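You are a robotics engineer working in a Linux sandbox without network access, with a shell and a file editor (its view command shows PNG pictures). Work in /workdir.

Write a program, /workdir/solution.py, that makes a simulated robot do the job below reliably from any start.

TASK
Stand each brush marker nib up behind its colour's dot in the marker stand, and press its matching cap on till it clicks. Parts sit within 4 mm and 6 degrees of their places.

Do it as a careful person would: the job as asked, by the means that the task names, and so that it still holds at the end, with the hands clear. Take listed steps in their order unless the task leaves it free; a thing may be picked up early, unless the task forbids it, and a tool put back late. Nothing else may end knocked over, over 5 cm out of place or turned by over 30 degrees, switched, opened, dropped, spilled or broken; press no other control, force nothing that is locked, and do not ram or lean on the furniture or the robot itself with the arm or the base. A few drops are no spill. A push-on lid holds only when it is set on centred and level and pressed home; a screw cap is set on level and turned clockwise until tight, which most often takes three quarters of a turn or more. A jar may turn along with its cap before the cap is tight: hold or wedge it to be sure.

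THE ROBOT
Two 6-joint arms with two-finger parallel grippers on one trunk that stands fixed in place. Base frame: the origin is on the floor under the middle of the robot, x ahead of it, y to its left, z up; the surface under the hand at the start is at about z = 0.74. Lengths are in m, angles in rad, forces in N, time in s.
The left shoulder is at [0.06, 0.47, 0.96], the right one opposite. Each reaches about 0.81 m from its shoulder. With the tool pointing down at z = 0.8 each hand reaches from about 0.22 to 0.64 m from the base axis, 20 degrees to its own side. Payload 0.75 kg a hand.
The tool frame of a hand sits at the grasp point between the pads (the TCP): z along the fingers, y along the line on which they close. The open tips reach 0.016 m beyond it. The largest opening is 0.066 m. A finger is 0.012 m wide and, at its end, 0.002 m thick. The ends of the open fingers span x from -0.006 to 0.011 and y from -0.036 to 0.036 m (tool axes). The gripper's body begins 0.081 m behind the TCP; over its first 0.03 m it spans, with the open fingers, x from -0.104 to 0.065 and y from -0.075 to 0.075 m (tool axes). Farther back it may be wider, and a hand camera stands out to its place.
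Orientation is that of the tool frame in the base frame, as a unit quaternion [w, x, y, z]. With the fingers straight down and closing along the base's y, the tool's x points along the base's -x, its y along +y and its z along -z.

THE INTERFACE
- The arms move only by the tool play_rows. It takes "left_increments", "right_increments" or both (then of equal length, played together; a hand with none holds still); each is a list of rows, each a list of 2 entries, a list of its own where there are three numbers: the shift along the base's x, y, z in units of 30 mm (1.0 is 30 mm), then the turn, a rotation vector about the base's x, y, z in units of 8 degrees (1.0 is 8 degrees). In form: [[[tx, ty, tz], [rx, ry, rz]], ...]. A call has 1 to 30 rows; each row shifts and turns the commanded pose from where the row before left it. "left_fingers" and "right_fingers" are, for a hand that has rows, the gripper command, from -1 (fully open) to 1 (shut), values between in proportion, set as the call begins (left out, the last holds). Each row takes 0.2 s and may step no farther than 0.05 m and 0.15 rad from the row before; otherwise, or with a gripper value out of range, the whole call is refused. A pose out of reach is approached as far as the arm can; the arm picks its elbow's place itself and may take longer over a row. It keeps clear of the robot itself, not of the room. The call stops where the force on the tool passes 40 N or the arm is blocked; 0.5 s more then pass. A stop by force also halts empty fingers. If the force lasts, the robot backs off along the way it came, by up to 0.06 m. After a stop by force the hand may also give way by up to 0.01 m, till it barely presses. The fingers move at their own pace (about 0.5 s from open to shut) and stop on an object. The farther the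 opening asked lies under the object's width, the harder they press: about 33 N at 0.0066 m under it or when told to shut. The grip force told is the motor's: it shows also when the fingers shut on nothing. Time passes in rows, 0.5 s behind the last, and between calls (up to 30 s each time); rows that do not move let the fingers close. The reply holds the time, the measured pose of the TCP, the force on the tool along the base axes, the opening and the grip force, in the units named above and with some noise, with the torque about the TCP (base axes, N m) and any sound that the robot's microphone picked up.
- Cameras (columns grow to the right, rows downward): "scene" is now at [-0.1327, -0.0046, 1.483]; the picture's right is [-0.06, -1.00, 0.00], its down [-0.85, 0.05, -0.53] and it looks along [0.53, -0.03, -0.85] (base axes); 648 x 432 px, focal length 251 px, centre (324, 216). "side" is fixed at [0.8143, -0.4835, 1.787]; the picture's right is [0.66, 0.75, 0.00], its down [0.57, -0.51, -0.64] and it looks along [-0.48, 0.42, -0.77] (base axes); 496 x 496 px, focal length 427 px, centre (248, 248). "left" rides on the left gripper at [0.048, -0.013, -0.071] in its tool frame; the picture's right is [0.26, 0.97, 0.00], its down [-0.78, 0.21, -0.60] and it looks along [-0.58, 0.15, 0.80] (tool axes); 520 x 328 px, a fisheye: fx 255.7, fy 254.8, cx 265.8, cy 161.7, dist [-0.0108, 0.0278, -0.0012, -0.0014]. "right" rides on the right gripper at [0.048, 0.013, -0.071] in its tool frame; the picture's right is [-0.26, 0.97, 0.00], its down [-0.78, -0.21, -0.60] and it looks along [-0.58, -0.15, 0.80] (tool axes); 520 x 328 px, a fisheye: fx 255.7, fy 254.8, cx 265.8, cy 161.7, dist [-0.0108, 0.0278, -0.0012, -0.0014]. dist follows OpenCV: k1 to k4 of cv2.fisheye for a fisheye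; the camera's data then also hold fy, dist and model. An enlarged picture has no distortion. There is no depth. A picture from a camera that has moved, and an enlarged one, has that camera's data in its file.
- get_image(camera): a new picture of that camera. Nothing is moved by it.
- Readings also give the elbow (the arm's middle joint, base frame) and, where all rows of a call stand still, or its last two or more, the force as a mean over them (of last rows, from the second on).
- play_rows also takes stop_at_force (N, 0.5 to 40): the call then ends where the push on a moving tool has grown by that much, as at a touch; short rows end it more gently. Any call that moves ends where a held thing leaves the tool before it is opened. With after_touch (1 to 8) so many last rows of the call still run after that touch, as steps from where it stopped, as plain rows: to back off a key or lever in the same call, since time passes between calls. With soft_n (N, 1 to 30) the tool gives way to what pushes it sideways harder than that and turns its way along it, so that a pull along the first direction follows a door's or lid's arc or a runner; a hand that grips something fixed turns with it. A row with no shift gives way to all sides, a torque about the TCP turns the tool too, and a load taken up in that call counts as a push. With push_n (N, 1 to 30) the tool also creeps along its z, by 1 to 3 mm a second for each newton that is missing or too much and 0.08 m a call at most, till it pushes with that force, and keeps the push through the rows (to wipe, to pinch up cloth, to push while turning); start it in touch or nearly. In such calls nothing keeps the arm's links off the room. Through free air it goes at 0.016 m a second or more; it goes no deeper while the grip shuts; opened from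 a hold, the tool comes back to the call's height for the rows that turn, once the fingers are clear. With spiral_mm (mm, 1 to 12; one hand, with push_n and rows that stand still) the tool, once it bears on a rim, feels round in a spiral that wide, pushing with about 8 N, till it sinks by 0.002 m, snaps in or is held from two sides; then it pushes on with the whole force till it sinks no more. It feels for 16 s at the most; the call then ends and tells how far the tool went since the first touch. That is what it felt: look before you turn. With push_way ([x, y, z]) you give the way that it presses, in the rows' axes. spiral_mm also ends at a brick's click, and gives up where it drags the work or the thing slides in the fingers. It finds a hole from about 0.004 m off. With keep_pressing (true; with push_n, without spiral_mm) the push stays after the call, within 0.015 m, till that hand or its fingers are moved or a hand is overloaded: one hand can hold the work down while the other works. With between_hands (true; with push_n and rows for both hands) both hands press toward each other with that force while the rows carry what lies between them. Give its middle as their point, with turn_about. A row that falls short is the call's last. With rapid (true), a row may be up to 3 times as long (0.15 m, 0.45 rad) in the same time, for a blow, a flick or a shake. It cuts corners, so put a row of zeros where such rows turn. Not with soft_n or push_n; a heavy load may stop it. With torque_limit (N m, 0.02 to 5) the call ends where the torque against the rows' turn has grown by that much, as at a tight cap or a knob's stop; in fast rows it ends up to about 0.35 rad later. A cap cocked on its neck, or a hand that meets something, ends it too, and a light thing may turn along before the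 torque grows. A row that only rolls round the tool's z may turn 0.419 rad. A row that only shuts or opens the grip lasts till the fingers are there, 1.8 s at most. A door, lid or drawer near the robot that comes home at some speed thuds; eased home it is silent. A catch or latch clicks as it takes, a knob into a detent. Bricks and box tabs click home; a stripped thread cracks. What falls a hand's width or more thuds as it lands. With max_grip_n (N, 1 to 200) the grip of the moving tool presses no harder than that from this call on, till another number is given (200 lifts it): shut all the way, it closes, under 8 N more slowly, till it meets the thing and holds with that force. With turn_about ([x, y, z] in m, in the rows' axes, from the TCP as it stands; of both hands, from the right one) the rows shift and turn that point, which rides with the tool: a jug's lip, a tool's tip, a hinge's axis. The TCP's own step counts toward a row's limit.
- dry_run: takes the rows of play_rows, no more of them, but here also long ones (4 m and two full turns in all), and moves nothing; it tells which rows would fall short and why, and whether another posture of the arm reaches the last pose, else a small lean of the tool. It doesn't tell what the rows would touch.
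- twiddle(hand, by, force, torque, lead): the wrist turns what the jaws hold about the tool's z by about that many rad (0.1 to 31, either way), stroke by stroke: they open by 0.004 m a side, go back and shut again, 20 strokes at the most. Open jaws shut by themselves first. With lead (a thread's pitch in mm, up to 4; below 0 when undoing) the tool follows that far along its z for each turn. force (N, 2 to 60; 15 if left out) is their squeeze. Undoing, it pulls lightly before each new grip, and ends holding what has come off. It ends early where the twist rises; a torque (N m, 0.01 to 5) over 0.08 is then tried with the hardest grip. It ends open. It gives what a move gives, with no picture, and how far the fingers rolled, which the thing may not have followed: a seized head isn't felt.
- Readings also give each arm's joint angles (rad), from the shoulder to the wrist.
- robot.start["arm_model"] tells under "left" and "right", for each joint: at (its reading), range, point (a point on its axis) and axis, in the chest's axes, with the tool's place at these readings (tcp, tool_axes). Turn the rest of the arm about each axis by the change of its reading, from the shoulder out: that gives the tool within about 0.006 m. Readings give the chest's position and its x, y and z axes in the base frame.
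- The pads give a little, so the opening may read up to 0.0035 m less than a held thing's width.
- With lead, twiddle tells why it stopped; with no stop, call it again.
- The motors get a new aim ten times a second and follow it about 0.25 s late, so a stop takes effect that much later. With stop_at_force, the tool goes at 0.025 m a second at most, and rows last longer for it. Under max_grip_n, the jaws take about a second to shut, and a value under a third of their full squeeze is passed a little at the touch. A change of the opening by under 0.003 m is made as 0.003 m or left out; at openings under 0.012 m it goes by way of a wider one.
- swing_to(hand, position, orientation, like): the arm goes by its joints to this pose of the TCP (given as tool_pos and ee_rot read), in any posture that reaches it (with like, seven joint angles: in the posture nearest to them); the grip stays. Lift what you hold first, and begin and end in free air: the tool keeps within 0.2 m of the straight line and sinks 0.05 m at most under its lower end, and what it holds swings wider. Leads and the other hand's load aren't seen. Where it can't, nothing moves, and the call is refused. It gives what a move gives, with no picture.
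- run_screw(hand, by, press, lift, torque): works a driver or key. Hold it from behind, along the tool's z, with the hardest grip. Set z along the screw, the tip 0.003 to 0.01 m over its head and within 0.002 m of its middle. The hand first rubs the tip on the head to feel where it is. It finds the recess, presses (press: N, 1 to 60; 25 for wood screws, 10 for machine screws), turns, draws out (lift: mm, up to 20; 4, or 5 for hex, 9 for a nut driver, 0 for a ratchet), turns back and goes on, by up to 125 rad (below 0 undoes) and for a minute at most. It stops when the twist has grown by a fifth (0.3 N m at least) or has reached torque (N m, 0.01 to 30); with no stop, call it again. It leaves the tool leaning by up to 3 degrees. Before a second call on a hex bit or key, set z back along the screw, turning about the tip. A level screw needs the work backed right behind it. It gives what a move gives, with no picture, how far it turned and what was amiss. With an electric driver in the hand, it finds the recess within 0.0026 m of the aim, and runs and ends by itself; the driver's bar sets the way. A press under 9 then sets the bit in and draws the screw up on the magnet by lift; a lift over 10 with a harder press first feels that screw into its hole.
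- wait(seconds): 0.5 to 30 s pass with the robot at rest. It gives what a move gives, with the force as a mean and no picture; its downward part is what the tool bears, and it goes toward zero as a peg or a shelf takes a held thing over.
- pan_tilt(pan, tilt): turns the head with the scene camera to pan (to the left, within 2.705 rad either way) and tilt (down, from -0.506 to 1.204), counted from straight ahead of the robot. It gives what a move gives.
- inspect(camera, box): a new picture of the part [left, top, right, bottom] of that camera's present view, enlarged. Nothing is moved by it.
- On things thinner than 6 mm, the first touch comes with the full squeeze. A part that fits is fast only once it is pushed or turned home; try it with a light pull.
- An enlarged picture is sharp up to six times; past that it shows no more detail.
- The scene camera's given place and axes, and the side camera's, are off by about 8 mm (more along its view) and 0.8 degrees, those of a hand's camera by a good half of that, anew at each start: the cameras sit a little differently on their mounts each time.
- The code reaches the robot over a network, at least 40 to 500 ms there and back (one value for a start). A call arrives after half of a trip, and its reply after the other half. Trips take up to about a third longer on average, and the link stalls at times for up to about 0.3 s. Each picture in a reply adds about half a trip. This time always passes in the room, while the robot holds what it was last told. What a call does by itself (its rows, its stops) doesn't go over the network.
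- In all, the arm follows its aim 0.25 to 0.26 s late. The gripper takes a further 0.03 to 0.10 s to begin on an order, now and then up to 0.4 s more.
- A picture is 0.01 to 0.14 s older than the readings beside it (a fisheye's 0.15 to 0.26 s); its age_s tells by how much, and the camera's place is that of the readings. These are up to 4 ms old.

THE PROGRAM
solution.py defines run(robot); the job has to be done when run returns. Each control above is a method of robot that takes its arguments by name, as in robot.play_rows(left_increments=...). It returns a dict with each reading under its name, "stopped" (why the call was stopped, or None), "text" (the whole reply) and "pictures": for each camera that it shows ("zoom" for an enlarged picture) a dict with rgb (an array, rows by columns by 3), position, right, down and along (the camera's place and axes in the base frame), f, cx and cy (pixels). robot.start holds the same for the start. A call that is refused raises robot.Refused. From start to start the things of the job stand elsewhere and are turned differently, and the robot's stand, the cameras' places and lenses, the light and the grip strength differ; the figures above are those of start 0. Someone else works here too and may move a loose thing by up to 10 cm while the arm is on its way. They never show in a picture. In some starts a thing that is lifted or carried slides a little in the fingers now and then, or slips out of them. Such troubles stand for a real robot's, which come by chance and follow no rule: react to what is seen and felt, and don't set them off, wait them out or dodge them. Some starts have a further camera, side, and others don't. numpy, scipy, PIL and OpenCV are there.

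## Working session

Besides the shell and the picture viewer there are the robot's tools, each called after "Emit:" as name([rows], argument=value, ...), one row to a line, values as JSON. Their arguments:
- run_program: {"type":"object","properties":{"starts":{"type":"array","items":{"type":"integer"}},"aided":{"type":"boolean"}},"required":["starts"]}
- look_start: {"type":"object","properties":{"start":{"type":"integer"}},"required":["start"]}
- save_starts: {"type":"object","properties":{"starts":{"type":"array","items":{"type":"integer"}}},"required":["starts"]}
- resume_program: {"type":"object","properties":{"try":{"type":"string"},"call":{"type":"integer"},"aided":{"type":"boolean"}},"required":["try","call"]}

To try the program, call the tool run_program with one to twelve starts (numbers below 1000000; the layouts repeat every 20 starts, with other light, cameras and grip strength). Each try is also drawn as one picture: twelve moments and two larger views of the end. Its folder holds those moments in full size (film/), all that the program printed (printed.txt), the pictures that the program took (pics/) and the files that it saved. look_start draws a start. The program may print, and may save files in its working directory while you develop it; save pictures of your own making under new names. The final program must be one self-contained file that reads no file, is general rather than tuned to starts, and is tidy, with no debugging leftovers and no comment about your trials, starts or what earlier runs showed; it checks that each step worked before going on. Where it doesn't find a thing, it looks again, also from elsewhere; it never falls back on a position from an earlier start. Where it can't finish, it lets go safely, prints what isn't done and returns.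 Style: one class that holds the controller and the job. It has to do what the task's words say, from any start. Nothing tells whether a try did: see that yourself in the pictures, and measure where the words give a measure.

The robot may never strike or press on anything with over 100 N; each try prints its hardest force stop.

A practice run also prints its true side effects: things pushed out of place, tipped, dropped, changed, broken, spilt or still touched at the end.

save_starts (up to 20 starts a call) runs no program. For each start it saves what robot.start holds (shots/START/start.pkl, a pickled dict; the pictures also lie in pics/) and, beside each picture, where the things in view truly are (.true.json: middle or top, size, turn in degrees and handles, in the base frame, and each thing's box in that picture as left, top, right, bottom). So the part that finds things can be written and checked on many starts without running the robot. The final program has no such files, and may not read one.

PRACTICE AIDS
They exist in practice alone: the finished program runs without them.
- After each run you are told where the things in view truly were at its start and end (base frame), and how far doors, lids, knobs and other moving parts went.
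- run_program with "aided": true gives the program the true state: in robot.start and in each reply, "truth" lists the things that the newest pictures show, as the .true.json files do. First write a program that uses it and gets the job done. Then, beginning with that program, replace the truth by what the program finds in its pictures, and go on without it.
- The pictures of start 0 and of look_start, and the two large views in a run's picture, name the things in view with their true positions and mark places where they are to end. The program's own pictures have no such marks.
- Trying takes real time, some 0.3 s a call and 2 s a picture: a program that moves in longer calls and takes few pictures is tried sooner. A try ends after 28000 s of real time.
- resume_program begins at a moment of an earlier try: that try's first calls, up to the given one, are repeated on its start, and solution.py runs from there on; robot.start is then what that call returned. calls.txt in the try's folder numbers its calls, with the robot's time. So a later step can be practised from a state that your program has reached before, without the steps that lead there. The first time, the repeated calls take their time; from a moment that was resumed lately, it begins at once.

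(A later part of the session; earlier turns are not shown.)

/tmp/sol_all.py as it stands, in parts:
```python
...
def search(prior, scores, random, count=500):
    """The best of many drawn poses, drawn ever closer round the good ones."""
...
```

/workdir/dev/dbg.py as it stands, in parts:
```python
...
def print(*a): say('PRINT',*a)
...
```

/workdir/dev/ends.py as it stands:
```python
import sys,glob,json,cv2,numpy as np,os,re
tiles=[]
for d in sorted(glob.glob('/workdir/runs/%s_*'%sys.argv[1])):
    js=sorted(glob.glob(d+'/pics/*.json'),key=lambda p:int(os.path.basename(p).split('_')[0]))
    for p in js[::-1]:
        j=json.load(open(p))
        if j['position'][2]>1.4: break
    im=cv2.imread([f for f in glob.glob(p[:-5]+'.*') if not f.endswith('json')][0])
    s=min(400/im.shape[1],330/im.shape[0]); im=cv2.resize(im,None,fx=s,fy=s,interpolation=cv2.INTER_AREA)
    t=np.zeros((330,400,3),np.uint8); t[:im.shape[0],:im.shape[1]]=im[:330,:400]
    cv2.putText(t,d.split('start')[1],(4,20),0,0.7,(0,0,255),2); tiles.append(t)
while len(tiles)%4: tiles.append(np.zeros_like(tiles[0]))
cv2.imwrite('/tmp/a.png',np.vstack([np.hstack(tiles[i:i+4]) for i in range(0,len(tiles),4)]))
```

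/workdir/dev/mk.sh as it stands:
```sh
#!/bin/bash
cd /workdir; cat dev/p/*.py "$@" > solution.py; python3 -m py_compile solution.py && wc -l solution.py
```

```bash
cd /workdir && python3 - <<'E'
import glob,re
for f in sorted(glob.glob('runs/0*/log.txt')):
    t=open(f).read(); r=[]
    for blk in t.split(' ADV ')[1:]:
        h=blk.split('\n')[0]
        if 'cap perched' not in h: continue
        P=re.findall(r'press \[([^\]]*)\] F \[([^\]]*)\]',blk)
        if not P: continue
        m=re.search(r'fit_at_seat \w+ cap d \[([^\]]*)\] turn (\S+).*?(?:\] (\d+))?\n',blk)
        r.append('%s %d%s(t%s)'%(h.split()[0],len(P)-1,'+' if 'snap' in blk else '-NO',m and m.group(3)))
    if r: print(f[5:16],', '.join(r))
E
for x in "021_start27 green" "026_start76 blue" "026_start78 blue"; do set -- $x; echo == $x; grep -A70 "ADV $2 cap" runs/$1/log.txt | grep -E "PLAN $2|lower|press|!|-> $2" | cut -c1-150 | head -17; done; cat dev/x7.py
```

```text
016_start23 yellow 0-NO(tNone), yellow 0-NO(tNone), yellow 0-NO(tNone), yellow 0-NO(tNone), yellow 0-NO(tNone), orange 0-NO(tNone), orange 0-NO(tNone), orange 0-NO(tNone), orange 0-NO(tNone), red 0-NO(tNone), red 0-NO(tNone), red 0-NO(tNone), red 0-NO(tNone), red 0-NO(tNone), pink 0-NO(tNone), pink 0-NO(tNone), pink 0-NO(tNone), pink 0-NO(tNone), purple 0-NO(tNone), purple 0-NO(tNone), purple 0-NO(tNone), purple 0-NO(tNone), purple 0-NO(tNone), blue 0-NO(tNone), blue 0-NO(tNone), blue 0-NO(tNone), blue 0-NO(tNone), teal 0-NO(tNone), teal 0-NO(tNone), teal 0-NO(tNone), teal 0-NO(tNone), teal 0+(tNone)
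016_start28 orange 0-NO(tNone), orange 0-NO(tNone), orange 0-NO(tNone), orange 0-NO(tNone), pink 0-NO(tNone), pink 0-NO(tNone), pink 0-NO(tNone), pink 0-NO(tNone), pink 0-NO(tNone), purple 0-NO(tNone), purple 0-NO(tNone), purple 0-NO(tNone), purple 0-NO(tNone), blue 0-NO(tNone), blue 0-NO(tNone)
016_start32 orange 11+(tNone), orange 0-NO(tNone), orange 0-NO(tNone), orange 0-NO(tNone), red 0-NO(tNone), red 0-NO(tNone), red 0-NO(tNone), red 0-NO(tNone), pink 0-NO(tNone), pink 0-NO(tNone), pink 0-NO(tNone), pink 0-NO(tNone), purple 0-NO(tNone), purple 0-NO(tNone), purple 0-NO(tNone), purple 0-NO(tNone), purple 0-NO(tNone), blue 0-NO(tNone), blue 0-NO(tNone), blue 0-NO(tNone), blue 0-NO(tNone), teal 0-NO(tNone), teal 0-NO(tNone), teal 0-NO(tNone), teal 0+(tNone)
016_start5/ pink 11-NO(tNone), pink 11-NO(tNone), pink 11+(tNone), pink 0-NO(tNone), red 0-NO(tNone), red 0-NO(tNone), red 0-NO(tNone), red 0-NO(tNone), orange 0-NO(tNone), orange 0-NO(tNone), orange 0-NO(tNone), orange 0-NO(tNone), orange 0-NO(tNone), yellow 0-NO(tNone), yellow 0-NO(tNone), yellow 0-NO(tNone), yellow 0-NO(tNone), green 0-NO(tNone), green 0-NO(tNone), green 0-NO(tNone), green 0-NO(tNone), teal 0-NO(tNone), teal 0-NO(tNone), teal 0-NO(tNone), teal 0-NO(tNone), teal 0-NO(tNone), blue 0-NO(tNone), blue 0-NO(tNone), blue 0-NO(tNone), blue 0+(tNone)
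024_start46 orange 5+(t0), red 12+(t0), pink 10+(t0), blue 11-NO(t0), blue 12-NO(t0), blue 12-NO(t0), blue 11-NO(t0), teal 6+(t0), blue 12-NO(t0), blue 11-NO(t0), blue 10+(t0)
024_start52 orange 8+(t0), pink 8+(t0), teal 9+(t0)
024_start53 yellow 11+(t0)
024_start54 yellow 8+(t0), red 9+(t0), pink 3+(t0), blue 6+(t0), teal 9+(t0)
024_start55 yellow 7+(t0), red 8+(t0), blue 11+(t0)
== 021_start27 green
1144/790 PLAN green cap right lean 70 cam above s 24 cost 0.1 at [ 38.  -24.   76.6]  cpu 0.2
1171/810   lower [-0.2  0.4 22.9] F [7.3, 2.4, -0.7] gap 0.0142 24.2
1173/811   lower [ 0.3 -0.7 15.5] F [-0.6, -0.5, 1.6] gap 0.0139 24.3
1175/812   lower [ 1.  -0.9  9.1] F [-0.2, 0.3, 1.8] gap 0.0139 24.1
1176/813   lower [1.3 0.1 3.9] F [1.3, -0.1, 4.3] gap 0.0139 24.0
1178/814   press [0.4 1.4 4. ] F [-0.8, -0.1, 7.9] gap 0.0139 23.8
1179/815   press [-0.6  1.   2.7] F [-1.4, -1.2, 9.8] gap 0.0139 24.1
1180/816   press [0.6 1.  2.8] F [0.0, -0.7, 14.6] gap 0.0139 24.5
1181/817   press [-0.3  0.8  2.1] F [-3.7, -1.1, 16.4] gap 0.0139 24.4
1182/818   press [-0.   0.9  2.1] F [-2.1, 0.0, 17.6] gap 0.0139 24.0
1184/819   press [0.  0.7 2.1] F [0.9, 0.5, 20.9] gap 0.0139 23.8
1185/820   press [-0.2 -0.7  1.6] F [-1.8, -0.3, 23.0] gap 0.0136 24.4
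1186/821   press [-0.3 -1.3 -0.3] F [-1.7, -0.8, 24.6] gap 0.0136 24.3
1187/822   press [-0.7 -3.  -3.3] F [-0.6, -0.1, 25.2] gap 0.0142 24.6
1190/823   ! {'heard': 'snap'}
1190/823   press [ -5.5  -3.7 -12. ] F [-0.8, 0.4, -1.6] gap 0.0136 24.2
1201/831   -> green cap home
== 026_start76 blue
1126/690 PLAN blue cap right lean 36 at [ 31.3 -27.   75.6] via [32.6 16.1 74.8] up 1 cpu 7.6
1187/708   -> blue cap loose
1198/720 PLAN blue cap left lean 86 at [32.8 16.2 76.6]  cpu 0.3
1234/741   lower [-0.3 -0.8 24.3] F [-0.5, -0.8, 0.8] gap 0.0137 26.3 true [489.7 110.7 907. ] 1 in hand [ 0.1 -0.3 14.6]
1235/742   lower [-0.9 -0.9 18.9] F [2.9, -3.2, 1.2] gap 0.0137 26.3 true [490.7 110.7 902. ] 1 in hand [ 1.5  0.4 14.3]
1238/743   lower [-1.6 -0.3  6.3] F [1.3, -1.3, 1.7] gap 0.0137 26.1 true [489.7 111.7 890. ] 1 in hand [ 1.5 -0.2 13.6]
1239/744   lower [-0.3  0.   1.5] F [5.0, -4.3, 1.0] gap 0.0137 25.8 true [490.7 111.7 885. ] 1 in hand [ 1.1  0.  13.8]
1240/745   press [-0.6 -0.4  0.8] F [6.8, -4.9, 4.7] gap 0.0137 26.2 true [490.7 111.7 884. ] 1 in hand [ 1.5 -0.1 14.1]
1242/746   press [-2.   2.4  0.2] F [-5.8, 4.7, 2.9] gap 0.0137 25.7 true [488.7 113.7 884. ] 1 in hand [ 0.6  0.1 13.5]
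1244/747   press [-0.5  1.7  0.2] F [0.0, 1.0, 7.7] gap 0.0137 25.5 true [489.7 113.7 884. ] 1 in hand [ 0.6 -0.7 13.5]
1245/748   press [-0.   1.2  0.4] F [4.2, -3.6, 12.5] gap 0.0137 26.3 true [490.7 112.7 883. ] 1 in hand [ 0.7  0.2 14.7]
1246/749   press [-1.3  2.3 -0.4] F [-4.8, 3.3, 12.9] gap 0.0137 26.3 true [489.7 113.7 883. ] 1 in hand [ 0.8  0.2 13.9]
1248/750   press [-0.5  1.   0.2] F [3.2, -2.4, 17.3] gap 0.0137 25.7 true [489.7 112.7 883. ] 1 in hand [ 0.3 -0.4 14.5]
1249/751   press [-0.8  0.7 -0.4] F [4.0, -3.8, 19.1] gap 0.0137 25.9 true [489.7 112.7 883. ] 1 in hand [ 0.7 -0.5 13.9]
1251/752   ! {'heard': 'snap'}
1251/752   press [-2.3  2.  -1. ] F [-2.8, 3.3, 19.3] gap 0.0137 26.3 true [488.7 113.7 882. ] 1 in hand [ 0.9 -0.2 14.3]
1253/753   press [-0.2  2.2 -0.4] F [5.1, -4.7, 2.0] gap 0.0137 26.1 true [490.7 113.7 883. ] 1 in hand [ 0.8  0.1 13.9]
== 026_start78 blue
1312/700 PLAN blue cap right lean 70 at [ 36.3 -31.2  76.6]  cpu 0.2
1351/722   lower [ 0.2  0.1 22.8] F [6.7, 5.4, 0.3] gap 0.0144 33.1 true [517.6 -70.9 905.2] 6 in hand [ 0.3 -0.2 12.4]
1354/723   lower [-0.9  1.  16.5] F [-2.6, -1.3, 2.0] gap 0.0144 32.6 true [516.6 -69.9 899.2] 6 in hand [ 0.5 -0.  12.2]
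1356/724   lower [ 0.6  1.4 10.2] F [0.6, 0.8, 2.1] gap 0.0144 32.4 true [517.6 -69.9 892.2] 6 in hand [-0.2 -0.5 12.6]
1358/725   lower [0.8 1.1 3.6] F [1.1, 0.7, 1.7] gap 0.0144 33.3 true [518.6 -69.9 886.2] 6 in hand [ 0.3  0.3 12.2]
1360/726   press [-0.1  1.9  1.8] F [0.0, -0.7, 7.5] gap 0.0144 32.8 true [517.6 -69.9 884.2] 6 in hand [-0.4  0.1 12.2]
1361/727   press [-0.2  0.4  0.9] F [-1.3, -1.8, 10.1] gap 0.0144 33.2 true [517.6 -70.9 883.2] 6 in hand [-0.   0.2 12.4]
1363/728   press [1.  1.  0.9] F [0.5, 1.0, 12.4] gap 0.0144 32.7 true [518.6 -69.9 883.2] 6 in hand [ 0.4  0.1 12.6]
1364/729   press [0.8 1.2 1. ] F [3.3, 3.0, 15.0] gap 0.0144 32.4 true [517.6 -70.9 883.2] 6 in hand [-0.7 -0.7 12.1]
1366/730   press [0.3 0.3 1.7] F [-2.4, -1.9, 18.1] gap 0.0144 33.2 true [517.6 -71.9 883.2] 6 in hand [-1.1 -0.3 12.8]
1368/731   press [-0.   0.   1.6] F [0.0, -0.6, 20.2] gap 0.0144 33.3 true [517.6 -71.9 883.2] 6 in hand [-0.9  0.  12.8]
1369/732   press [0.7 0.8 1.4] F [3.7, 2.5, 23.8] gap 0.0144 33.0 true [517.6 -70.9 883.2] 6 in hand [-0.5 -0.6 12.7]
1371/733   press [ 0.1 -0.6  0. ] F [4.1, 2.2, 27.0] gap 0.0144 32.5 true [517.6 -71.9 883.2] 5 in hand [ 0.2  0.1 11.5]
1373/734   ! {'heard': 'snap'}
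1373/734   press [-3.  -1.9 -2.5] F [-0.9, 0.3, 26.7] gap 0.0146 33.1 true [513.6 -72.9 882.2] 4 in hand [ 0.9 -0.9 10.1]
1376/735   press [-4.  -2.  -3.8] F [-4.0, -2.3, -0.5] gap 0.0144 33.1 true [513.6 -72.9 883.2] 4 in hand [1.8 0.1 8.1]
1391/744   -> blue cap home
MAXFAIL=40
class Rough(Dbg):
    """drops things on their way, presses some caps too lightly"""
    def __init__(s,r):
        super().__init__(r); s.rr=np.random.default_rng(int(abs(r.start['pictures']['scene']['rgb'].sum()))); s.dropped=set()
    def play(s,hand,aims,gap=None,**o):
        w=[f.name for f in traceback.extract_stack(limit=7)]; load=s.arms[hand].load
        if load and 'travel' in w and load.name not in s.dropped and len(aims)>4:
            s.dropped.add(load.name)
            if s.rr.random()<.55:
                k=s.rr.integers(1,len(aims)-1); super().play(hand,aims[:k],gap,**o)
                say(s.t(),'DROP',load.name,k,len(aims),placed(s.tool(hand)@load.hold,load.shape.body/2*Z)*100)
                super().play(hand,aims[k-1:k].repeat(4,0),.022); raise RuntimeError('dropped')
        super().play(hand,aims,gap,**o)
    def press(s,hand,point,height,most):
        super().press(hand,point,height,0 if most==27 and s.rr.random()<.5 else most)
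def run(robot):
    j=Rough(robot); t=time.time()
    try: j.work()
    except Exception: say(traceback.format_exc())
    say(j.t(),'END',[(t.name,t.state) for t in j.things if t.state!='home'],'real %.0f cpu %.0f'%(time.time()-t,time.process_time()))
```

```bash
cd /workdir && dev/mk.sh dev/final.py && grep -nE "truth|open\(|pickle|say\(|Dbg" solution.py; awk 'length>119' solution.py | wc -l; grep -n -A22 "^def fit_thing" solution.py; tail -3 solution.py; md5sum solution.py
```

```text
1624 solution.py
0
615:def fit_thing(shape, colour, prior, views, random, held=False):
616-    """The pose that fits the views best, and the share of the outline that each view bears out."""
617-    scores = likeness(shape, colour, views, origin(prior.frame))
618-
619-    def refined(start):
620-        x = np.r_[start, np.zeros(3 * len(views) * (len(views) > 1))]
621-        for reach in (0.003, 0.002, 0.001):
622-            marks = [thing_marks(view, shape, colour, frame, reach, held)
623-                     for view, frame in zip(views, as_seen(prior, x, views))]
624-            x, _, errors = solve(prior, x, marks, 1500 * reach)
625-        borne_out = np.split(abs(errors) < 2, np.cumsum([len(m.points) for m in marks]))
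626-        return Record(frame=varied(prior, x), likeness=scores(np.array(as_seen(prior, x, views))).diagonal(),
627-                      shares=np.array([good.sum() / m.sought for good, m in zip(borne_out, marks)]))
628-
629-    starts = [search(prior, scores, random)]
630-    if held:                                      # it most likely still sits as it was gripped
631-        starts.append(np.zeros(7))
632-    return max(map(refined, starts), key=merit)
633-
634-
635-def patches(view, colour, height):
636-    """Where the patches of a colour would lie at this height, the largest first; only those of a likely size."""
637-    mask = cv2.morphologyEx(np.uint8(view.labels == colour), cv2.MORPH_CLOSE, np.ones((3, 3)))

def run(robot):
    Job(robot).work()
28ab933bf303c9289fbe825c4233fe9a  solution.py
```

Emit:
run_program(starts=[212,213,214,215,216,217,218,219,220,221,222,223])

```text
start 212: the program ran to its end; ended at 1044 s after 832 calls; force stops 0; side effects: none; picture: runs/027_start212/film.png
truly, at the start (base frame, m): marker stand middle [0.417, -0.055, 0.77], turned 7.0 degrees; yellow brush marker middle [0.495, 0.182, 0.754], turned 114.0 degrees; orange brush marker middle [0.447, -0.369, 0.754], turned 68.0 degrees; red brush marker middle [0.386, 0.181, 0.754], turned 115.0 degrees; pink brush marker middle [0.334, -0.37, 0.754], turned 70.0 degrees; purple brush marker middle [0.506, -0.36, 0.754], turned 65.0 degrees; blue brush marker middle [0.337, 0.188, 0.754], turned 119.0 degrees; teal brush marker middle [0.395, -0.361, 0.754], turned 66.0 degrees; green brush marker middle [0.445, 0.189, 0.754], turned 118.0 degrees; yellow marker cap middle [0.273, -0.333, 0.765], turned 90.0 degrees; orange marker cap middle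 [0.269, 0.099, 0.765], turned 90.0 degrees; red marker cap middle [0.273, -0.437, 0.765], turned 90.0 degrees; pink marker cap middle [0.288, 0.185, 0.756], turned -21.0 degrees; purple marker cap middle [0.268, 0.255, 0.765], turned 90.0 degrees; blue marker cap middle [0.273, -0.385, 0.765], turned 90.0 degrees; teal marker cap middle [0.269, 0.151, 0.765], turned 90.0 degrees
truly, at the end (base frame, m): marker stand middle [0.417, -0.055, 0.77], turned 7.0 degrees; yellow brush marker middle [0.291, -0.061, 0.826], turned -112.0 degrees; orange brush marker middle [0.327, -0.056, 0.826], turned -66.0 degrees; red brush marker middle [0.363, -0.05, 0.826], turned -101.0 degrees; pink brush marker middle [0.398, -0.046, 0.826], turned -74.0 degrees; purple brush marker middle [0.434, -0.041, 0.826], turned -75.0 degrees; blue brush marker middle [0.469, -0.037, 0.826], turned -95.0 degrees; teal brush marker middle [0.505, -0.032, 0.826], turned -83.0 degrees; green brush marker middle [0.541, -0.028, 0.826], turned -49.0 degrees; yellow marker cap middle [0.291, -0.061, 0.883], turned -149.0 degrees; orange marker cap middle [0.327, -0.056, 0.883], turned -157.0 degrees; red marker cap middle [0.363, -0.05, 0.883], turned -57.0 degrees; pink marker cap middle [0.398, -0.046, 0.883], turned 47.0 degrees; purple marker cap middle [0.434, -0.041, 0.883], turned 160.0 degrees; blue marker cap middle [0.469, -0.037, 0.883], turned -108.0 degrees; teal marker cap middle [0.505, -0.032, 0.883], turned 155.0 degrees
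green cap: it sits badly in the fingers
All markers stand behind their dots, caps clicked on.

start 213: the program ran to its end; ended at 1173 s after 876 calls; force stops 0; side effects: none; picture: runs/027_start213/film.png
truly, at the start (base frame, m): marker stand middle [0.466, -0.024, 0.77], turned -60.0 degrees; yellow brush marker middle [0.55, 0.227, 0.754], turned 109.0 degrees; orange brush marker middle [0.501, -0.323, 0.754], turned 72.0 degrees; red brush marker middle [0.441, 0.226, 0.754], turned 110.0 degrees; pink brush marker middle [0.388, -0.324, 0.754], turned 73.0 degrees; purple brush marker middle [0.56, -0.315, 0.754], turned 68.0 degrees; blue brush marker middle [0.392, 0.234, 0.754], turned 114.0 degrees; teal brush marker middle [0.449, -0.316, 0.754], turned 69.0 degrees; green brush marker middle [0.5, 0.235, 0.754], turned 113.0 degrees; yellow marker cap middle [0.321, -0.27, 0.756], turned 45.0 degrees; orange marker cap middle [0.328, 0.169, 0.756], turned 102.0 degrees; red marker cap middle [0.327, -0.391, 0.765], turned 90.0 degrees; pink marker cap middle [0.323, 0.249, 0.765], turned 90.0 degrees; purple marker cap middle [0.323, 0.301, 0.765], turned 90.0 degrees; blue marker cap middle [0.327, -0.339, 0.765], turned 90.0 degrees; teal marker cap middle [0.314, 0.203, 0.756], turned 95.0 degrees
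truly, at the end (base frame, m): marker stand middle [0.466, -0.024, 0.77], turned -60.0 degrees; yellow brush marker middle [0.414, 0.092, 0.826], turned -103.0 degrees; orange brush marker middle [0.432, 0.06, 0.826], turned -95.0 degrees; red brush marker middle [0.45, 0.029, 0.826], turned 20.0 degrees; pink brush marker middle [0.468, -0.002, 0.826], turned -90.0 degrees; purple brush marker middle [0.486, -0.034, 0.826], turned -90.0 degrees; blue brush marker middle [0.503, -0.064, 0.826], turned 88.0 degrees; teal brush marker middle [0.522, -0.096, 0.826], turned -94.0 degrees; green brush marker middle [0.54, -0.127, 0.826], turned 79.0 degrees; yellow marker cap middle [0.414, 0.092, 0.883], turned -133.0 degrees; orange marker cap middle [0.432, 0.06, 0.883], turned -131.0 degrees; red marker cap middle [0.45, 0.029, 0.883], turned 40.0 degrees; pink marker cap middle [0.468, -0.002, 0.883], turned -36.0 degrees; purple marker cap middle [0.486, -0.034, 0.883], turned -12.0 degrees; blue marker cap middle [0.503, -0.064, 0.883], turned -59.0 degrees; teal marker cap middle [0.522, -0.096, 0.883], turned 162.0 degrees
All markers stand behind their dots, caps clicked on.

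start 214: the program ran to its end; ended at 1377 s after 789 calls; force stops 0; side effects: none; picture: runs/027_start214/film.png
truly, at the start (base frame, m): marker stand middle [0.451, -0.036, 0.77], turned -180.0 degrees; yellow brush marker middle [0.537, 0.184, 0.754], turned 109.0 degrees; orange brush marker middle [0.489, -0.366, 0.754], turned 74.0 degrees; red brush marker middle [0.428, 0.183, 0.754], turned 110.0 degrees; pink brush marker middle [0.376, -0.367, 0.754], turned 76.0 degrees; purple brush marker middle [0.548, -0.358, 0.754], turned 71.0 degrees; blue brush marker middle [0.379, 0.191, 0.754], turned 115.0 degrees; teal brush marker middle [0.437, -0.359, 0.754], turned 72.0 degrees; green brush marker middle [0.486, 0.192, 0.754], turned 113.0 degrees; yellow marker cap middle [0.315, -0.331, 0.765], turned 90.0 degrees; orange marker cap middle [0.311, 0.101, 0.765], turned 90.0 degrees; red marker cap middle [0.315, -0.435, 0.765], turned 90.0 degrees; pink marker cap middle [0.31, 0.205, 0.765], turned 90.0 degrees; purple marker cap middle [0.31, 0.257, 0.765], turned 90.0 degrees; blue marker cap middle [0.322, -0.366, 0.756], turned 44.0 degrees; teal marker cap middle [0.311, 0.153, 0.765], turned 90.0 degrees
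truly, at the end (base frame, m): marker stand middle [0.451, -0.036, 0.77], turned -180.0 degrees; yellow brush marker middle [0.577, -0.047, 0.826], turned -64.0 degrees; orange brush marker middle [0.542, -0.046, 0.826], turned -165.0 degrees; red brush marker middle [0.505, -0.048, 0.826], turned -31.0 degrees; pink brush marker middle [0.47, -0.048, 0.826], turned -174.0 degrees; purple brush marker middle [0.433, -0.048, 0.826], turned -179.0 degrees; blue brush marker middle [0.398, -0.049, 0.826], turned -22.0 degrees; teal brush marker middle [0.361, -0.049, 0.826], turned 179.0 degrees; green brush marker middle [0.326, -0.048, 0.826], turned -41.0 degrees; yellow marker cap middle [0.577, -0.047, 0.883], turned -18.0 degrees; orange marker cap middle [0.542, -0.046, 0.883], turned 51.0 degrees; red marker cap middle [0.505, -0.048, 0.883], turned -88.0 degrees; pink marker cap middle [0.47, -0.048, 0.883], turned -106.0 degrees; purple marker cap middle [0.433, -0.048, 0.883], turned -142.0 degrees; blue marker cap middle [0.398, -0.049, 0.883], turned -161.0 degrees; teal marker cap middle [0.361, -0.049, 0.883], turned -137.0 degrees
All markers stand behind their dots, caps clicked on.

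start 215: the program ran to its end; ended at 1231 s after 921 calls; force stops 0; side effects: none; picture: runs/027_start215/film.png
truly, at the start (base frame, m): marker stand middle [0.566, 0.031, 0.77], turned -91.0 degrees; yellow brush marker middle [0.654, 0.3, 0.754], turned 109.0 degrees; orange brush marker middle [0.588, -0.249, 0.754], turned 66.0 degrees; red brush marker middle [0.545, 0.302, 0.754], turned 110.0 degrees; pink brush marker middle [0.475, -0.246, 0.754], turned 68.0 degrees; purple brush marker middle [0.647, -0.242, 0.754], turned 63.0 degrees; blue brush marker middle [0.496, 0.312, 0.754], turned 114.0 degrees; teal brush marker middle [0.536, -0.24, 0.754], turned 64.0 degrees; green brush marker middle [0.604, 0.309, 0.754], turned 113.0 degrees; yellow marker cap middle [0.418, -0.218, 0.756], turned 121.0 degrees; orange marker cap middle [0.425, 0.224, 0.765], turned 89.0 degrees; red marker cap middle [0.412, -0.312, 0.765], turned 89.0 degrees; pink marker cap middle [0.441, 0.331, 0.756], turned -113.0 degrees; purple marker cap middle [0.429, 0.38, 0.765], turned 89.0 degrees; blue marker cap middle [0.413, -0.26, 0.765], turned 89.0 degrees; teal marker cap middle [0.442, 0.266, 0.756], turned -173.0 degrees
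truly, at the end (base frame, m): marker stand middle [0.566, 0.031, 0.77], turned -91.0 degrees; yellow brush marker middle [0.581, 0.156, 0.826], turned -8.0 degrees; orange brush marker middle [0.58, 0.121, 0.826], turned -175.0 degrees; red brush marker middle [0.579, 0.085, 0.826], turned 3.0 degrees; pink brush marker middle [0.578, 0.048, 0.826], turned -121.0 degrees; purple brush marker middle [0.578, 0.012, 0.826], turned -122.0 degrees; blue brush marker middle [0.576, -0.023, 0.826], turned -10.0 degrees; teal brush marker middle [0.575, -0.059, 0.826], turned -122.0 degrees; green brush marker middle [0.574, -0.096, 0.826], turned 71.0 degrees; yellow marker cap middle [0.581, 0.156, 0.883], turned 156.0 degrees; orange marker cap middle [0.58, 0.121, 0.883], turned -72.0 degrees; red marker cap middle [0.579, 0.085, 0.883], turned 28.0 degrees; pink marker cap middle [0.578, 0.048, 0.883], turned 171.0 degrees; purple marker cap middle [0.578, 0.012, 0.883], turned 29.0 degrees; blue marker cap middle [0.576, -0.023, 0.883], turned -11.0 degrees; teal marker cap middle [0.575, -0.059, 0.883], turned 151.0 degrees
All markers stand behind their dots, caps clicked on.

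start 216: the program ran to its end; ended at 1176 s after 843 calls; force stops 0; side effects: none; picture: runs/027_start216/film.png
truly, at the start (base frame, m): marker stand middle [0.453, 0.075, 0.77], turned 29.0 degrees; yellow brush marker middle [0.541, 0.313, 0.754], turned 104.0 degrees; orange brush marker middle [0.502, -0.238, 0.754], turned 79.0 degrees; red brush marker middle [0.432, 0.31, 0.754], turned 105.0 degrees; pink brush marker middle [0.39, -0.241, 0.754], turned 81.0 degrees; purple brush marker middle [0.561, -0.229, 0.754], turned 75.0 degrees; blue brush marker middle [0.382, 0.317, 0.754], turned 110.0 degrees; teal brush marker middle [0.45, -0.232, 0.754], turned 76.0 degrees; green brush marker middle [0.49, 0.32, 0.754], turned 108.0 degrees; yellow marker cap middle [0.338, -0.216, 0.756], turned 7.0 degrees; orange marker cap middle [0.316, 0.226, 0.765], turned 91.0 degrees; red marker cap middle [0.33, -0.31, 0.765], turned 91.0 degrees; pink marker cap middle [0.314, 0.33, 0.765], turned 91.0 degrees; purple marker cap middle [0.312, 0.382, 0.765], turned 91.0 degrees; blue marker cap middle [0.321, -0.27, 0.756], turned -31.0 degrees; teal marker cap middle [0.313, 0.295, 0.756], turned -132.0 degrees
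truly, at the end (base frame, m): marker stand middle [0.453, 0.075, 0.77], turned 29.0 degrees; yellow brush marker middle [0.337, 0.025, 0.826], turned -113.0 degrees; orange brush marker middle [0.368, 0.043, 0.826], turned -64.0 degrees; red brush marker middle [0.4, 0.06, 0.826], turned -146.0 degrees; pink brush marker middle [0.432, 0.077, 0.826], turned -74.0 degrees; purple brush marker middle [0.464, 0.094, 0.826], turned 68.0 degrees; blue brush marker middle [0.495, 0.112, 0.826], turned -102.0 degrees; teal brush marker middle [0.527, 0.129, 0.826], turned 79.0 degrees; green brush marker middle [0.558, 0.147, 0.826], turned -73.0 degrees; yellow marker cap middle [0.337, 0.025, 0.883], turned -132.0 degrees; orange marker cap middle [0.368, 0.043, 0.883], turned 168.0 degrees; red marker cap middle [0.4, 0.06, 0.883], turned -147.0 degrees; pink marker cap middle [0.432, 0.077, 0.883], turned -161.0 degrees; purple marker cap middle [0.464, 0.095, 0.883], turned -39.0 degrees; blue marker cap middle [0.495, 0.112, 0.883], turned 17.0 degrees; teal marker cap middle [0.527, 0.129, 0.883], turned 91.0 degrees
All markers stand behind their dots, caps clicked on.

start 217: the program ran to its end; ended at 1068 s after 839 calls; force stops 0; side effects: none; picture: runs/027_start217/film.png
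truly, at the start (base frame, m): marker stand middle [0.514, 0.0, 0.77], turned -92.0 degrees; yellow brush marker middle [0.603, 0.269, 0.754], turned 109.0 degrees; orange brush marker middle [0.535, -0.28, 0.754], turned 66.0 degrees; red brush marker middle [0.494, 0.272, 0.754], turned 110.0 degrees; pink brush marker middle [0.423, -0.277, 0.754], turned 68.0 degrees; purple brush marker middle [0.595, -0.273, 0.754], turned 63.0 degrees; blue brush marker middle [0.445, 0.281, 0.754], turned 114.0 degrees; teal brush marker middle [0.484, -0.27, 0.754], turned 64.0 degrees; green brush marker middle [0.553, 0.278, 0.754], turned 112.0 degrees; yellow marker cap middle [0.366, -0.22, 0.756], turned 29.0 degrees; orange marker cap middle [0.374, 0.194, 0.765], turned 88.0 degrees; red marker cap middle [0.377, -0.328, 0.756], turned -77.0 degrees; pink marker cap middle [0.377, 0.298, 0.765], turned 88.0 degrees; purple marker cap middle [0.378, 0.35, 0.765], turned 88.0 degrees; blue marker cap middle [0.361, -0.29, 0.765], turned 88.0 degrees; teal marker cap middle [0.396, 0.263, 0.756], turned -50.0 degrees
truly, at the end (base frame, m): marker stand middle [0.514, 0.0, 0.77], turned -92.0 degrees; yellow brush marker middle [0.53, 0.126, 0.826], turned -86.0 degrees; orange brush marker middle [0.529, 0.09, 0.826], turned -117.0 degrees; red brush marker middle [0.528, 0.054, 0.826], turned 6.0 degrees; pink brush marker middle [0.527, 0.017, 0.826], turned -109.0 degrees; purple brush marker middle [0.525, -0.019, 0.826], turned -152.0 degrees; blue brush marker middle [0.525, -0.054, 0.826], turned -12.0 degrees; teal brush marker middle [0.524, -0.091, 0.826], turned -68.0 degrees; green brush marker middle [0.523, -0.126, 0.826], turned 28.0 degrees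; yellow marker cap middle [0.53, 0.126, 0.883], turned 69.0 degrees; orange marker cap middle [0.529, 0.09, 0.883], turned -22.0 degrees; red marker cap middle [0.528, 0.054, 0.883], turned 174.0 degrees; pink marker cap middle [0.527, 0.017, 0.883], turned -18.0 degrees; purple marker cap middle [0.525, -0.019, 0.883], turned -155.0 degrees; blue marker cap middle [0.525, -0.054, 0.883], turned -130.0 degrees; teal marker cap middle [0.524, -0.091, 0.883], turned 140.0 degrees
All markers stand behind their dots, caps clicked on.

start 218: the program ran to its end; ended at 1187 s after 871 calls; force stops 0; side effects: none; picture: runs/027_start218/film.png
truly, at the start (base frame, m): marker stand middle [0.507, -0.014, 0.77], turned -89.0 degrees; yellow brush marker middle [0.585, 0.258, 0.754], turned 111.0 degrees; orange brush marker middle [0.539, -0.293, 0.754], turned 69.0 degrees; red brush marker middle [0.476, 0.256, 0.754], turned 112.0 degrees; pink brush marker middle [0.427, -0.294, 0.754], turned 70.0 degrees; purple brush marker middle [0.599, -0.284, 0.754], turned 65.0 degrees; blue brush marker middle [0.427, 0.264, 0.754], turned 116.0 degrees; teal brush marker middle [0.487, -0.286, 0.754], turned 66.0 degrees; green brush marker middle [0.534, 0.265, 0.754], turned 115.0 degrees; yellow marker cap middle [0.365, -0.258, 0.765], turned 91.0 degrees; orange marker cap middle [0.359, 0.174, 0.765], turned 91.0 degrees; red marker cap middle [0.379, -0.381, 0.756], turned -42.0 degrees; pink marker cap middle [0.341, 0.257, 0.756], turned -112.0 degrees; purple marker cap middle [0.357, 0.33, 0.765], turned 91.0 degrees; blue marker cap middle [0.365, -0.31, 0.765], turned 91.0 degrees; teal marker cap middle [0.359, 0.226, 0.765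], turned 91.0 degrees
truly, at the end (base frame, m): marker stand middle [0.507, -0.014, 0.77], turned -89.0 degrees; yellow brush marker middle [0.517, 0.111, 0.826], turned -88.0 degrees; orange brush marker middle [0.517, 0.076, 0.826], turned -120.0 degrees; red brush marker middle [0.518, 0.041, 0.826], turned 5.0 degrees; pink brush marker middle [0.519, 0.003, 0.826], turned -108.0 degrees; purple brush marker middle [0.518, -0.032, 0.826], turned -156.0 degrees; blue brush marker middle [0.52, -0.068, 0.826], turned -22.0 degrees; teal brush marker middle [0.519, -0.104, 0.826], turned -100.0 degrees; green brush marker middle [0.52, -0.14, 0.826], turned 85.0 degrees; yellow marker cap middle [0.517, 0.111, 0.883], turned -154.0 degrees; orange marker cap middle [0.517, 0.076, 0.883], turned -29.0 degrees; red marker cap middle [0.518, 0.041, 0.883], turned 171.0 degrees; pink marker cap middle [0.518, 0.003, 0.883], turned 153.0 degrees; purple marker cap middle [0.518, -0.032, 0.883], turned -147.0 degrees; blue marker cap middle [0.52, -0.068, 0.883], turned -91.0 degrees; teal marker cap middle [0.519, -0.104, 0.883], turned 95.0 degrees
All markers stand behind their dots, caps clicked on.

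start 219: the program ran to its end; ended at 1343 s after 1014 calls; force stops 0; side effects: none; picture: runs/027_start219/film.png
truly, at the start (base frame, m): marker stand middle [0.568, 0.0, 0.77], turned -90.0 degrees; yellow brush marker middle [0.65, 0.271, 0.754], turned 111.0 degrees; orange brush marker middle [0.597, -0.279, 0.754], turned 68.0 degrees; red brush marker middle [0.541, 0.271, 0.754], turned 111.0 degrees; pink brush marker middle [0.485, -0.279, 0.754], turned 69.0 degrees; purple brush marker middle [0.656, -0.271, 0.754], turned 64.0 degrees; blue brush marker middle [0.491, 0.279, 0.754], turned 116.0 degrees; teal brush marker middle [0.545, -0.271, 0.754], turned 65.0 degrees; green brush marker middle [0.599, 0.279, 0.754], turned 114.0 degrees; yellow marker cap middle [0.423, -0.242, 0.765], turned 90.0 degrees; orange marker cap middle [0.423, 0.19, 0.765], turned 90.0 degrees; red marker cap middle [0.423, -0.346, 0.765], turned 90.0 degrees; pink marker cap middle [0.441, 0.285, 0.756], turned 170.0 degrees; purple marker cap middle [0.423, 0.346, 0.765], turned 90.0 degrees; blue marker cap middle [0.423, -0.294, 0.765], turned 90.0 degrees; teal marker cap middle [0.44, 0.23, 0.756], turned -161.0 degrees
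truly, at the end (base frame, m): marker stand middle [0.568, 0.0, 0.77], turned -90.0 degrees; yellow brush marker middle [0.581, 0.126, 0.826], turned -89.0 degrees; orange brush marker middle [0.58, 0.09, 0.826], turned -116.0 degrees; red brush marker middle [0.58, 0.055, 0.826], turned 0.0 degrees; pink brush marker middle [0.58, 0.018, 0.826], turned -120.0 degrees; purple brush marker middle [0.579, -0.018, 0.826], turned -131.0 degrees; blue brush marker middle [0.58, -0.054, 0.826], turned 67.0 degrees; teal brush marker middle [0.58, -0.091, 0.826], turned -116.0 degrees; green brush marker middle [0.58, -0.127, 0.826], turned 68.0 degrees; yellow marker cap middle [0.581, 0.126, 0.883], turned -147.0 degrees; orange marker cap middle [0.58, 0.09, 0.883], turned 33.0 degrees; red marker cap middle [0.58, 0.055, 0.883], turned 0.0 degrees; pink marker cap middle [0.58, 0.018, 0.883], turned -163.0 degrees; purple marker cap middle [0.579, -0.018, 0.883], turned -171.0 degrees; blue marker cap middle [0.58, -0.054, 0.883], turned -149.0 degrees; teal marker cap middle [0.58, -0.091, 0.883], turned 171.0 degrees
pink cap: it does not go in
All markers stand behind their dots, caps clicked on.

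start 220: the program ran to its end; ended at 1241 s after 806 calls; force stops 0; side effects: none; picture: runs/027_start220/film.png
truly, at the start (base frame, m): marker stand middle [0.467, -0.017, 0.77], turned -89.0 degrees; yellow brush marker middle [0.542, 0.256, 0.754], turned 112.0 degrees; orange brush marker middle [0.502, -0.296, 0.754], turned 69.0 degrees; red brush marker middle [0.434, 0.253, 0.754], turned 113.0 degrees; pink brush marker middle [0.39, -0.298, 0.754], turned 71.0 degrees; purple brush marker middle [0.562, -0.286, 0.754], turned 66.0 degrees; blue brush marker middle [0.384, 0.26, 0.754], turned 117.0 degrees; teal brush marker middle [0.45, -0.289, 0.754], turned 67.0 degrees; green brush marker middle [0.492, 0.262, 0.754], turned 115.0 degrees; yellow marker cap middle [0.322, -0.249, 0.756], turned -71.0 degrees; orange marker cap middle [0.318, 0.169, 0.765], turned 91.0 degrees; red marker cap middle [0.33, -0.366, 0.765], turned 91.0 degrees; pink marker cap middle [0.315, 0.273, 0.765], turned 91.0 degrees; purple marker cap middle [0.314, 0.325, 0.765], turned 91.0 degrees; blue marker cap middle [0.329, -0.314, 0.765], turned 91.0 degrees; teal marker cap middle [0.317, 0.221, 0.765], turned 91.0 degrees
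truly, at the end (base frame, m): marker stand middle [0.467, -0.017, 0.77], turned -89.0 degrees; yellow brush marker middle [0.477, 0.109, 0.826], turned -91.0 degrees; orange brush marker middle [0.478, 0.074, 0.826], turned -107.0 degrees; red brush marker middle [0.478, 0.038, 0.826], turned 16.0 degrees; pink brush marker middle [0.479, 0.001, 0.826], turned -103.0 degrees; purple brush marker middle [0.48, -0.035, 0.826], turned -98.0 degrees; blue brush marker middle [0.48, -0.07, 0.826], turned -9.0 degrees; teal brush marker middle [0.482, -0.107, 0.826], turned -91.0 degrees; green brush marker middle [0.482, -0.142, 0.826], turned 91.0 degrees; yellow marker cap middle [0.477, 0.109, 0.883], turned 176.0 degrees; orange marker cap middle [0.478, 0.074, 0.883], turned -50.0 degrees; red marker cap middle [0.478, 0.038, 0.883], turned 49.0 degrees; pink marker cap middle [0.479, 0.001, 0.883], turned -76.0 degrees; purple marker cap middle [0.48, -0.035, 0.883], turned -49.0 degrees; blue marker cap middle [0.48, -0.07, 0.883], turned -69.0 degrees; teal marker cap middle [0.482, -0.107, 0.883], turned 20.0 degrees
All markers stand behind their dots, caps clicked on.

start 221: the program ran to its end; ended at 1036 s after 829 calls; force stops 0; side effects: none; picture: runs/027_start221/film.png
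truly, at the start (base frame, m): marker stand middle [0.52, -0.031, 0.77], turned 13.0 degrees; yellow brush marker middle [0.608, 0.23, 0.754], turned 108.0 degrees; orange brush marker middle [0.546, -0.319, 0.754], turned 69.0 degrees; red brush marker middle [0.499, 0.232, 0.754], turned 109.0 degrees; pink brush marker middle [0.433, -0.317, 0.754], turned 70.0 degrees; purple brush marker middle [0.605, -0.312, 0.754], turned 65.0 degrees; blue brush marker middle [0.45, 0.241, 0.754], turned 114.0 degrees; teal brush marker middle [0.494, -0.31, 0.754], turned 66.0 degrees; green brush marker middle [0.558, 0.239, 0.754], turned 112.0 degrees; yellow marker cap middle [0.372, -0.279, 0.765], turned 89.0 degrees; orange marker cap middle [0.366, 0.17, 0.756], turned -15.0 degrees; red marker cap middle [0.371, -0.383, 0.765], turned 89.0 degrees; pink marker cap middle [0.382, 0.257, 0.765], turned 89.0 degrees; purple marker cap middle [0.383, 0.309, 0.765], turned 89.0 degrees; blue marker cap middle [0.372, -0.331, 0.765], turned 89.0 degrees; teal marker cap middle [0.371, 0.21, 0.756], turned -18.0 degrees
truly, at the end (base frame, m): marker stand middle [0.52, -0.031, 0.77], turned 13.0 degrees; yellow brush marker middle [0.394, -0.047, 0.826], turned -96.0 degrees; orange brush marker middle [0.429, -0.04, 0.826], turned -154.0 degrees; red brush marker middle [0.465, -0.03, 0.826], turned -22.0 degrees; pink brush marker middle [0.5, -0.023, 0.826], turned -133.0 degrees; purple brush marker middle [0.535, -0.014, 0.826], turned -84.0 degrees; blue brush marker middle [0.57, -0.007, 0.826], turned -62.0 degrees; teal brush marker middle [0.605, 0.001, 0.826], turned -118.0 degrees; green brush marker middle [0.639, 0.009, 0.826], turned -53.0 degrees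; yellow marker cap middle [0.394, -0.047, 0.883], turned -168.0 degrees; orange marker cap middle [0.429, -0.04, 0.883], turned 149.0 degrees; red marker cap middle [0.465, -0.03, 0.883], turned -10.0 degrees; pink marker cap middle [0.5, -0.023, 0.883], turned -34.0 degrees; purple marker cap middle [0.535, -0.014, 0.883], turned -59.0 degrees; blue marker cap middle [0.57, -0.007, 0.883], turned 162.0 degrees; teal marker cap middle [0.605, 0.001, 0.883], turned -50.0 degrees
teal cap: stopped in row 9 (left hand): the held thing left the tool; the commanded pose is now the measured one
All markers stand behind their dots, caps clicked on.

start 222: the program ran to its end; ended at 1428 s after 832 calls; force stops 0; side effects: none; picture: runs/027_start222/film.png
truly, at the start (base frame, m): marker stand middle [0.403, 0.006, 0.77], turned 123.0 degrees; yellow brush marker middle [0.497, 0.281, 0.754], turned 100.0 degrees; orange brush marker middle [0.452, -0.27, 0.754], turned 80.0 degrees; red brush marker middle [0.388, 0.279, 0.754], turned 101.0 degrees; pink brush marker middle [0.34, -0.272, 0.754], turned 82.0 degrees; purple brush marker middle [0.512, -0.261, 0.754], turned 76.0 degrees; blue brush marker middle [0.339, 0.287, 0.754], turned 105.0 degrees; teal brush marker middle [0.4, -0.263, 0.754], turned 77.0 degrees; green brush marker middle [0.447, 0.288, 0.754], turned 103.0 degrees; yellow marker cap middle [0.278, -0.235, 0.765], turned 91.0 degrees; orange marker cap middle [0.272, 0.197, 0.765], turned 91.0 degrees; red marker cap middle [0.294, -0.337, 0.756], turned 132.0 degrees; pink marker cap middle [0.282, 0.319, 0.756], turned -73.0 degrees; purple marker cap middle [0.269, 0.353, 0.765], turned 91.0 degrees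; blue marker cap middle [0.278, -0.287, 0.765], turned 91.0 degrees; teal marker cap middle [0.288, 0.264, 0.756], turned 155.0 degrees
truly, at the end (base frame, m): marker stand middle [0.403, 0.006, 0.77], turned 123.0 degrees; yellow brush marker middle [0.463, -0.105, 0.826], turned -74.0 degrees; orange brush marker middle [0.443, -0.075, 0.826], turned 165.0 degrees; red brush marker middle [0.423, -0.044, 0.826], turned -83.0 degrees; pink brush marker middle [0.404, -0.015, 0.826], turned 173.0 degrees; purple brush marker middle [0.383, 0.014, 0.826], turned 178.0 degrees; blue brush marker middle [0.363, 0.045, 0.826], turned -95.0 degrees; teal brush marker middle [0.343, 0.075, 0.826], turned -160.0 degrees; green brush marker middle [0.324, 0.106, 0.826], turned -97.0 degrees; yellow marker cap middle [0.463, -0.105, 0.883], turned -178.0 degrees; orange marker cap middle [0.443, -0.075, 0.883], turned 161.0 degrees; red marker cap middle [0.423, -0.045, 0.883], turned -173.0 degrees; pink marker cap middle [0.404, -0.015, 0.883], turned 125.0 degrees; purple marker cap middle [0.383, 0.014, 0.883], turned 175.0 degrees; blue marker cap middle [0.363, 0.045, 0.883], turned -9.0 degrees; teal marker cap middle [0.343, 0.075, 0.883], turned -179.0 degrees
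yellow cap: it has missed its seat
All markers stand behind their dots, caps clicked on.

start 223: the program ran to its end; ended at 1039 s after 804 calls; force stops 0; side effects: none; picture: runs/027_start223/film.png
truly, at the start (base frame, m): marker stand middle [0.408, 0.004, 0.77], turned -107.0 degrees; yellow brush marker middle [0.49, 0.261, 0.754], turned 108.0 degrees; orange brush marker middle [0.448, -0.29, 0.754], turned 73.0 degrees; red brush marker middle [0.381, 0.259, 0.754], turned 109.0 degrees; pink brush marker middle [0.336, -0.292, 0.754], turned 75.0 degrees; purple brush marker middle [0.507, -0.281, 0.754], turned 70.0 degrees; blue brush marker middle [0.332, 0.266, 0.754], turned 114.0 degrees; teal brush marker middle [0.396, -0.283, 0.754], turned 71.0 degrees; green brush marker middle [0.44, 0.268, 0.754], turned 112.0 degrees; yellow marker cap middle [0.273, -0.256, 0.765], turned 91.0 degrees; orange marker cap middle [0.265, 0.176, 0.765], turned 91.0 degrees; red marker cap middle [0.291, -0.356, 0.756], turned -31.0 degrees; pink marker cap middle [0.28, 0.26, 0.756], turned -22.0 degrees; purple marker cap middle [0.262, 0.332, 0.765], turned 91.0 degrees; blue marker cap middle [0.274, -0.308, 0.765], turned 91.0 degrees; teal marker cap middle [0.264, 0.228, 0.765], turned 91.0 degrees
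truly, at the end (base frame, m): marker stand middle [0.408, 0.004, 0.77], turned -107.0 degrees; yellow brush marker middle [0.456, 0.121, 0.826], turned -90.0 degrees; orange brush marker middle [0.445, 0.087, 0.826], turned -105.0 degrees; red brush marker middle [0.435, 0.052, 0.826], turned 16.0 degrees; pink brush marker middle [0.424, 0.017, 0.826], turned -97.0 degrees; purple brush marker middle [0.413, -0.016, 0.826], turned -92.0 degrees; blue brush marker middle [0.403, -0.052, 0.826], turned -9.0 degrees; teal brush marker middle [0.393, -0.086, 0.826], turned -91.0 degrees; green brush marker middle [0.383, -0.119, 0.826], turned -26.0 degrees; yellow marker cap middle [0.456, 0.121, 0.883], turned -14.0 degrees; orange marker cap middle [0.445, 0.087, 0.883], turned -138.0 degrees; red marker cap middle [0.435, 0.052, 0.883], turned -121.0 degrees; pink marker cap middle [0.424, 0.017, 0.883], turned 166.0 degrees; purple marker cap middle [0.413, -0.016, 0.883], turned -164.0 degrees; blue marker cap middle [0.403, -0.052, 0.883], turned -18.0 degrees; teal marker cap middle [0.393, -0.086, 0.883], turned -143.0 degrees
All markers stand behind their dots, caps clicked on.
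```

```bash
cd /workdir && md5sum solution.py && cp solution.py dev/final_027.py.txt && python3 dev/ends.py 027 && python3 - <<'E'
import cv2
im=cv2.imread('/tmp/a.png'); cv2.imwrite('/tmp/a.png',cv2.resize(im,None,fx=.7,fy=.7,interpolation=cv2.INTER_AREA))
E
```

```text
28ab933bf303c9289fbe825c4233fe9a  solution.py
```

View /tmp/a.png

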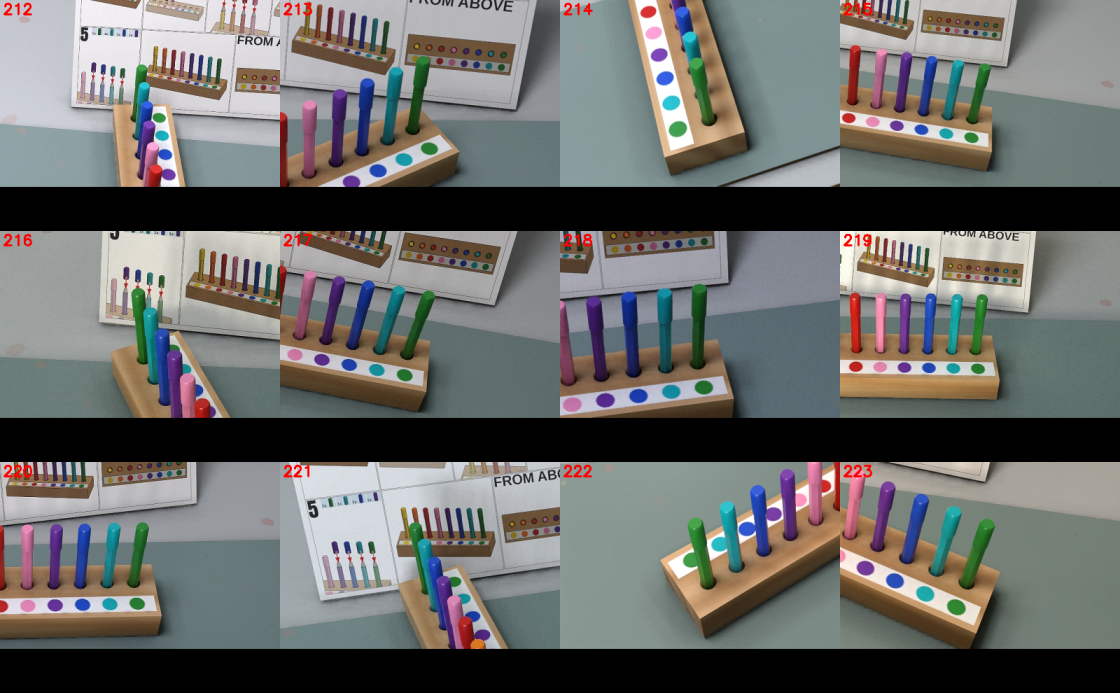

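```bash
cd /workdir && python3 - <<'E'
import glob,itertools
for s in (212,219,222):
    ns=sorted(int(f.split('/')[-1].split('_')[0]) for f in glob.glob(f'runs/027_start{s}/pics/*_zoom.png'))
    G=[[n for _,n in g] for _,g in itertools.groupby(enumerate(ns),lambda a:a[1]-a[0])]
    lo,hi={212:(780,900),219:(400,620),222:(210,330)}[s]
    print(s,' '.join(f'{g[0]}x{len(g)}' for g in G if lo<g[0]<hi))
E
```

```text
212 785x1 788x5 802x10 813x1 816x1 823x1 826x4 831x4 850x4 856x6 863x3 867x3 871x3 876x3 880x3 884x3
219 401x1 404x4 413x4 432x3 436x4 441x1 443x1 445x1 447x1 450x1 458x1 461x4 469x4 490x1 493x4 500x4 521x1 524x4 531x4 561x10 573x1 576x1 581x1 584x4 589x4 609x7 618x1
222 215x7 225x1 231x1 235x4 243x4 250x1 252x3 260x4 265x3 269x1 272x1 277x1 281x4 286x4 305x4 319x10
```

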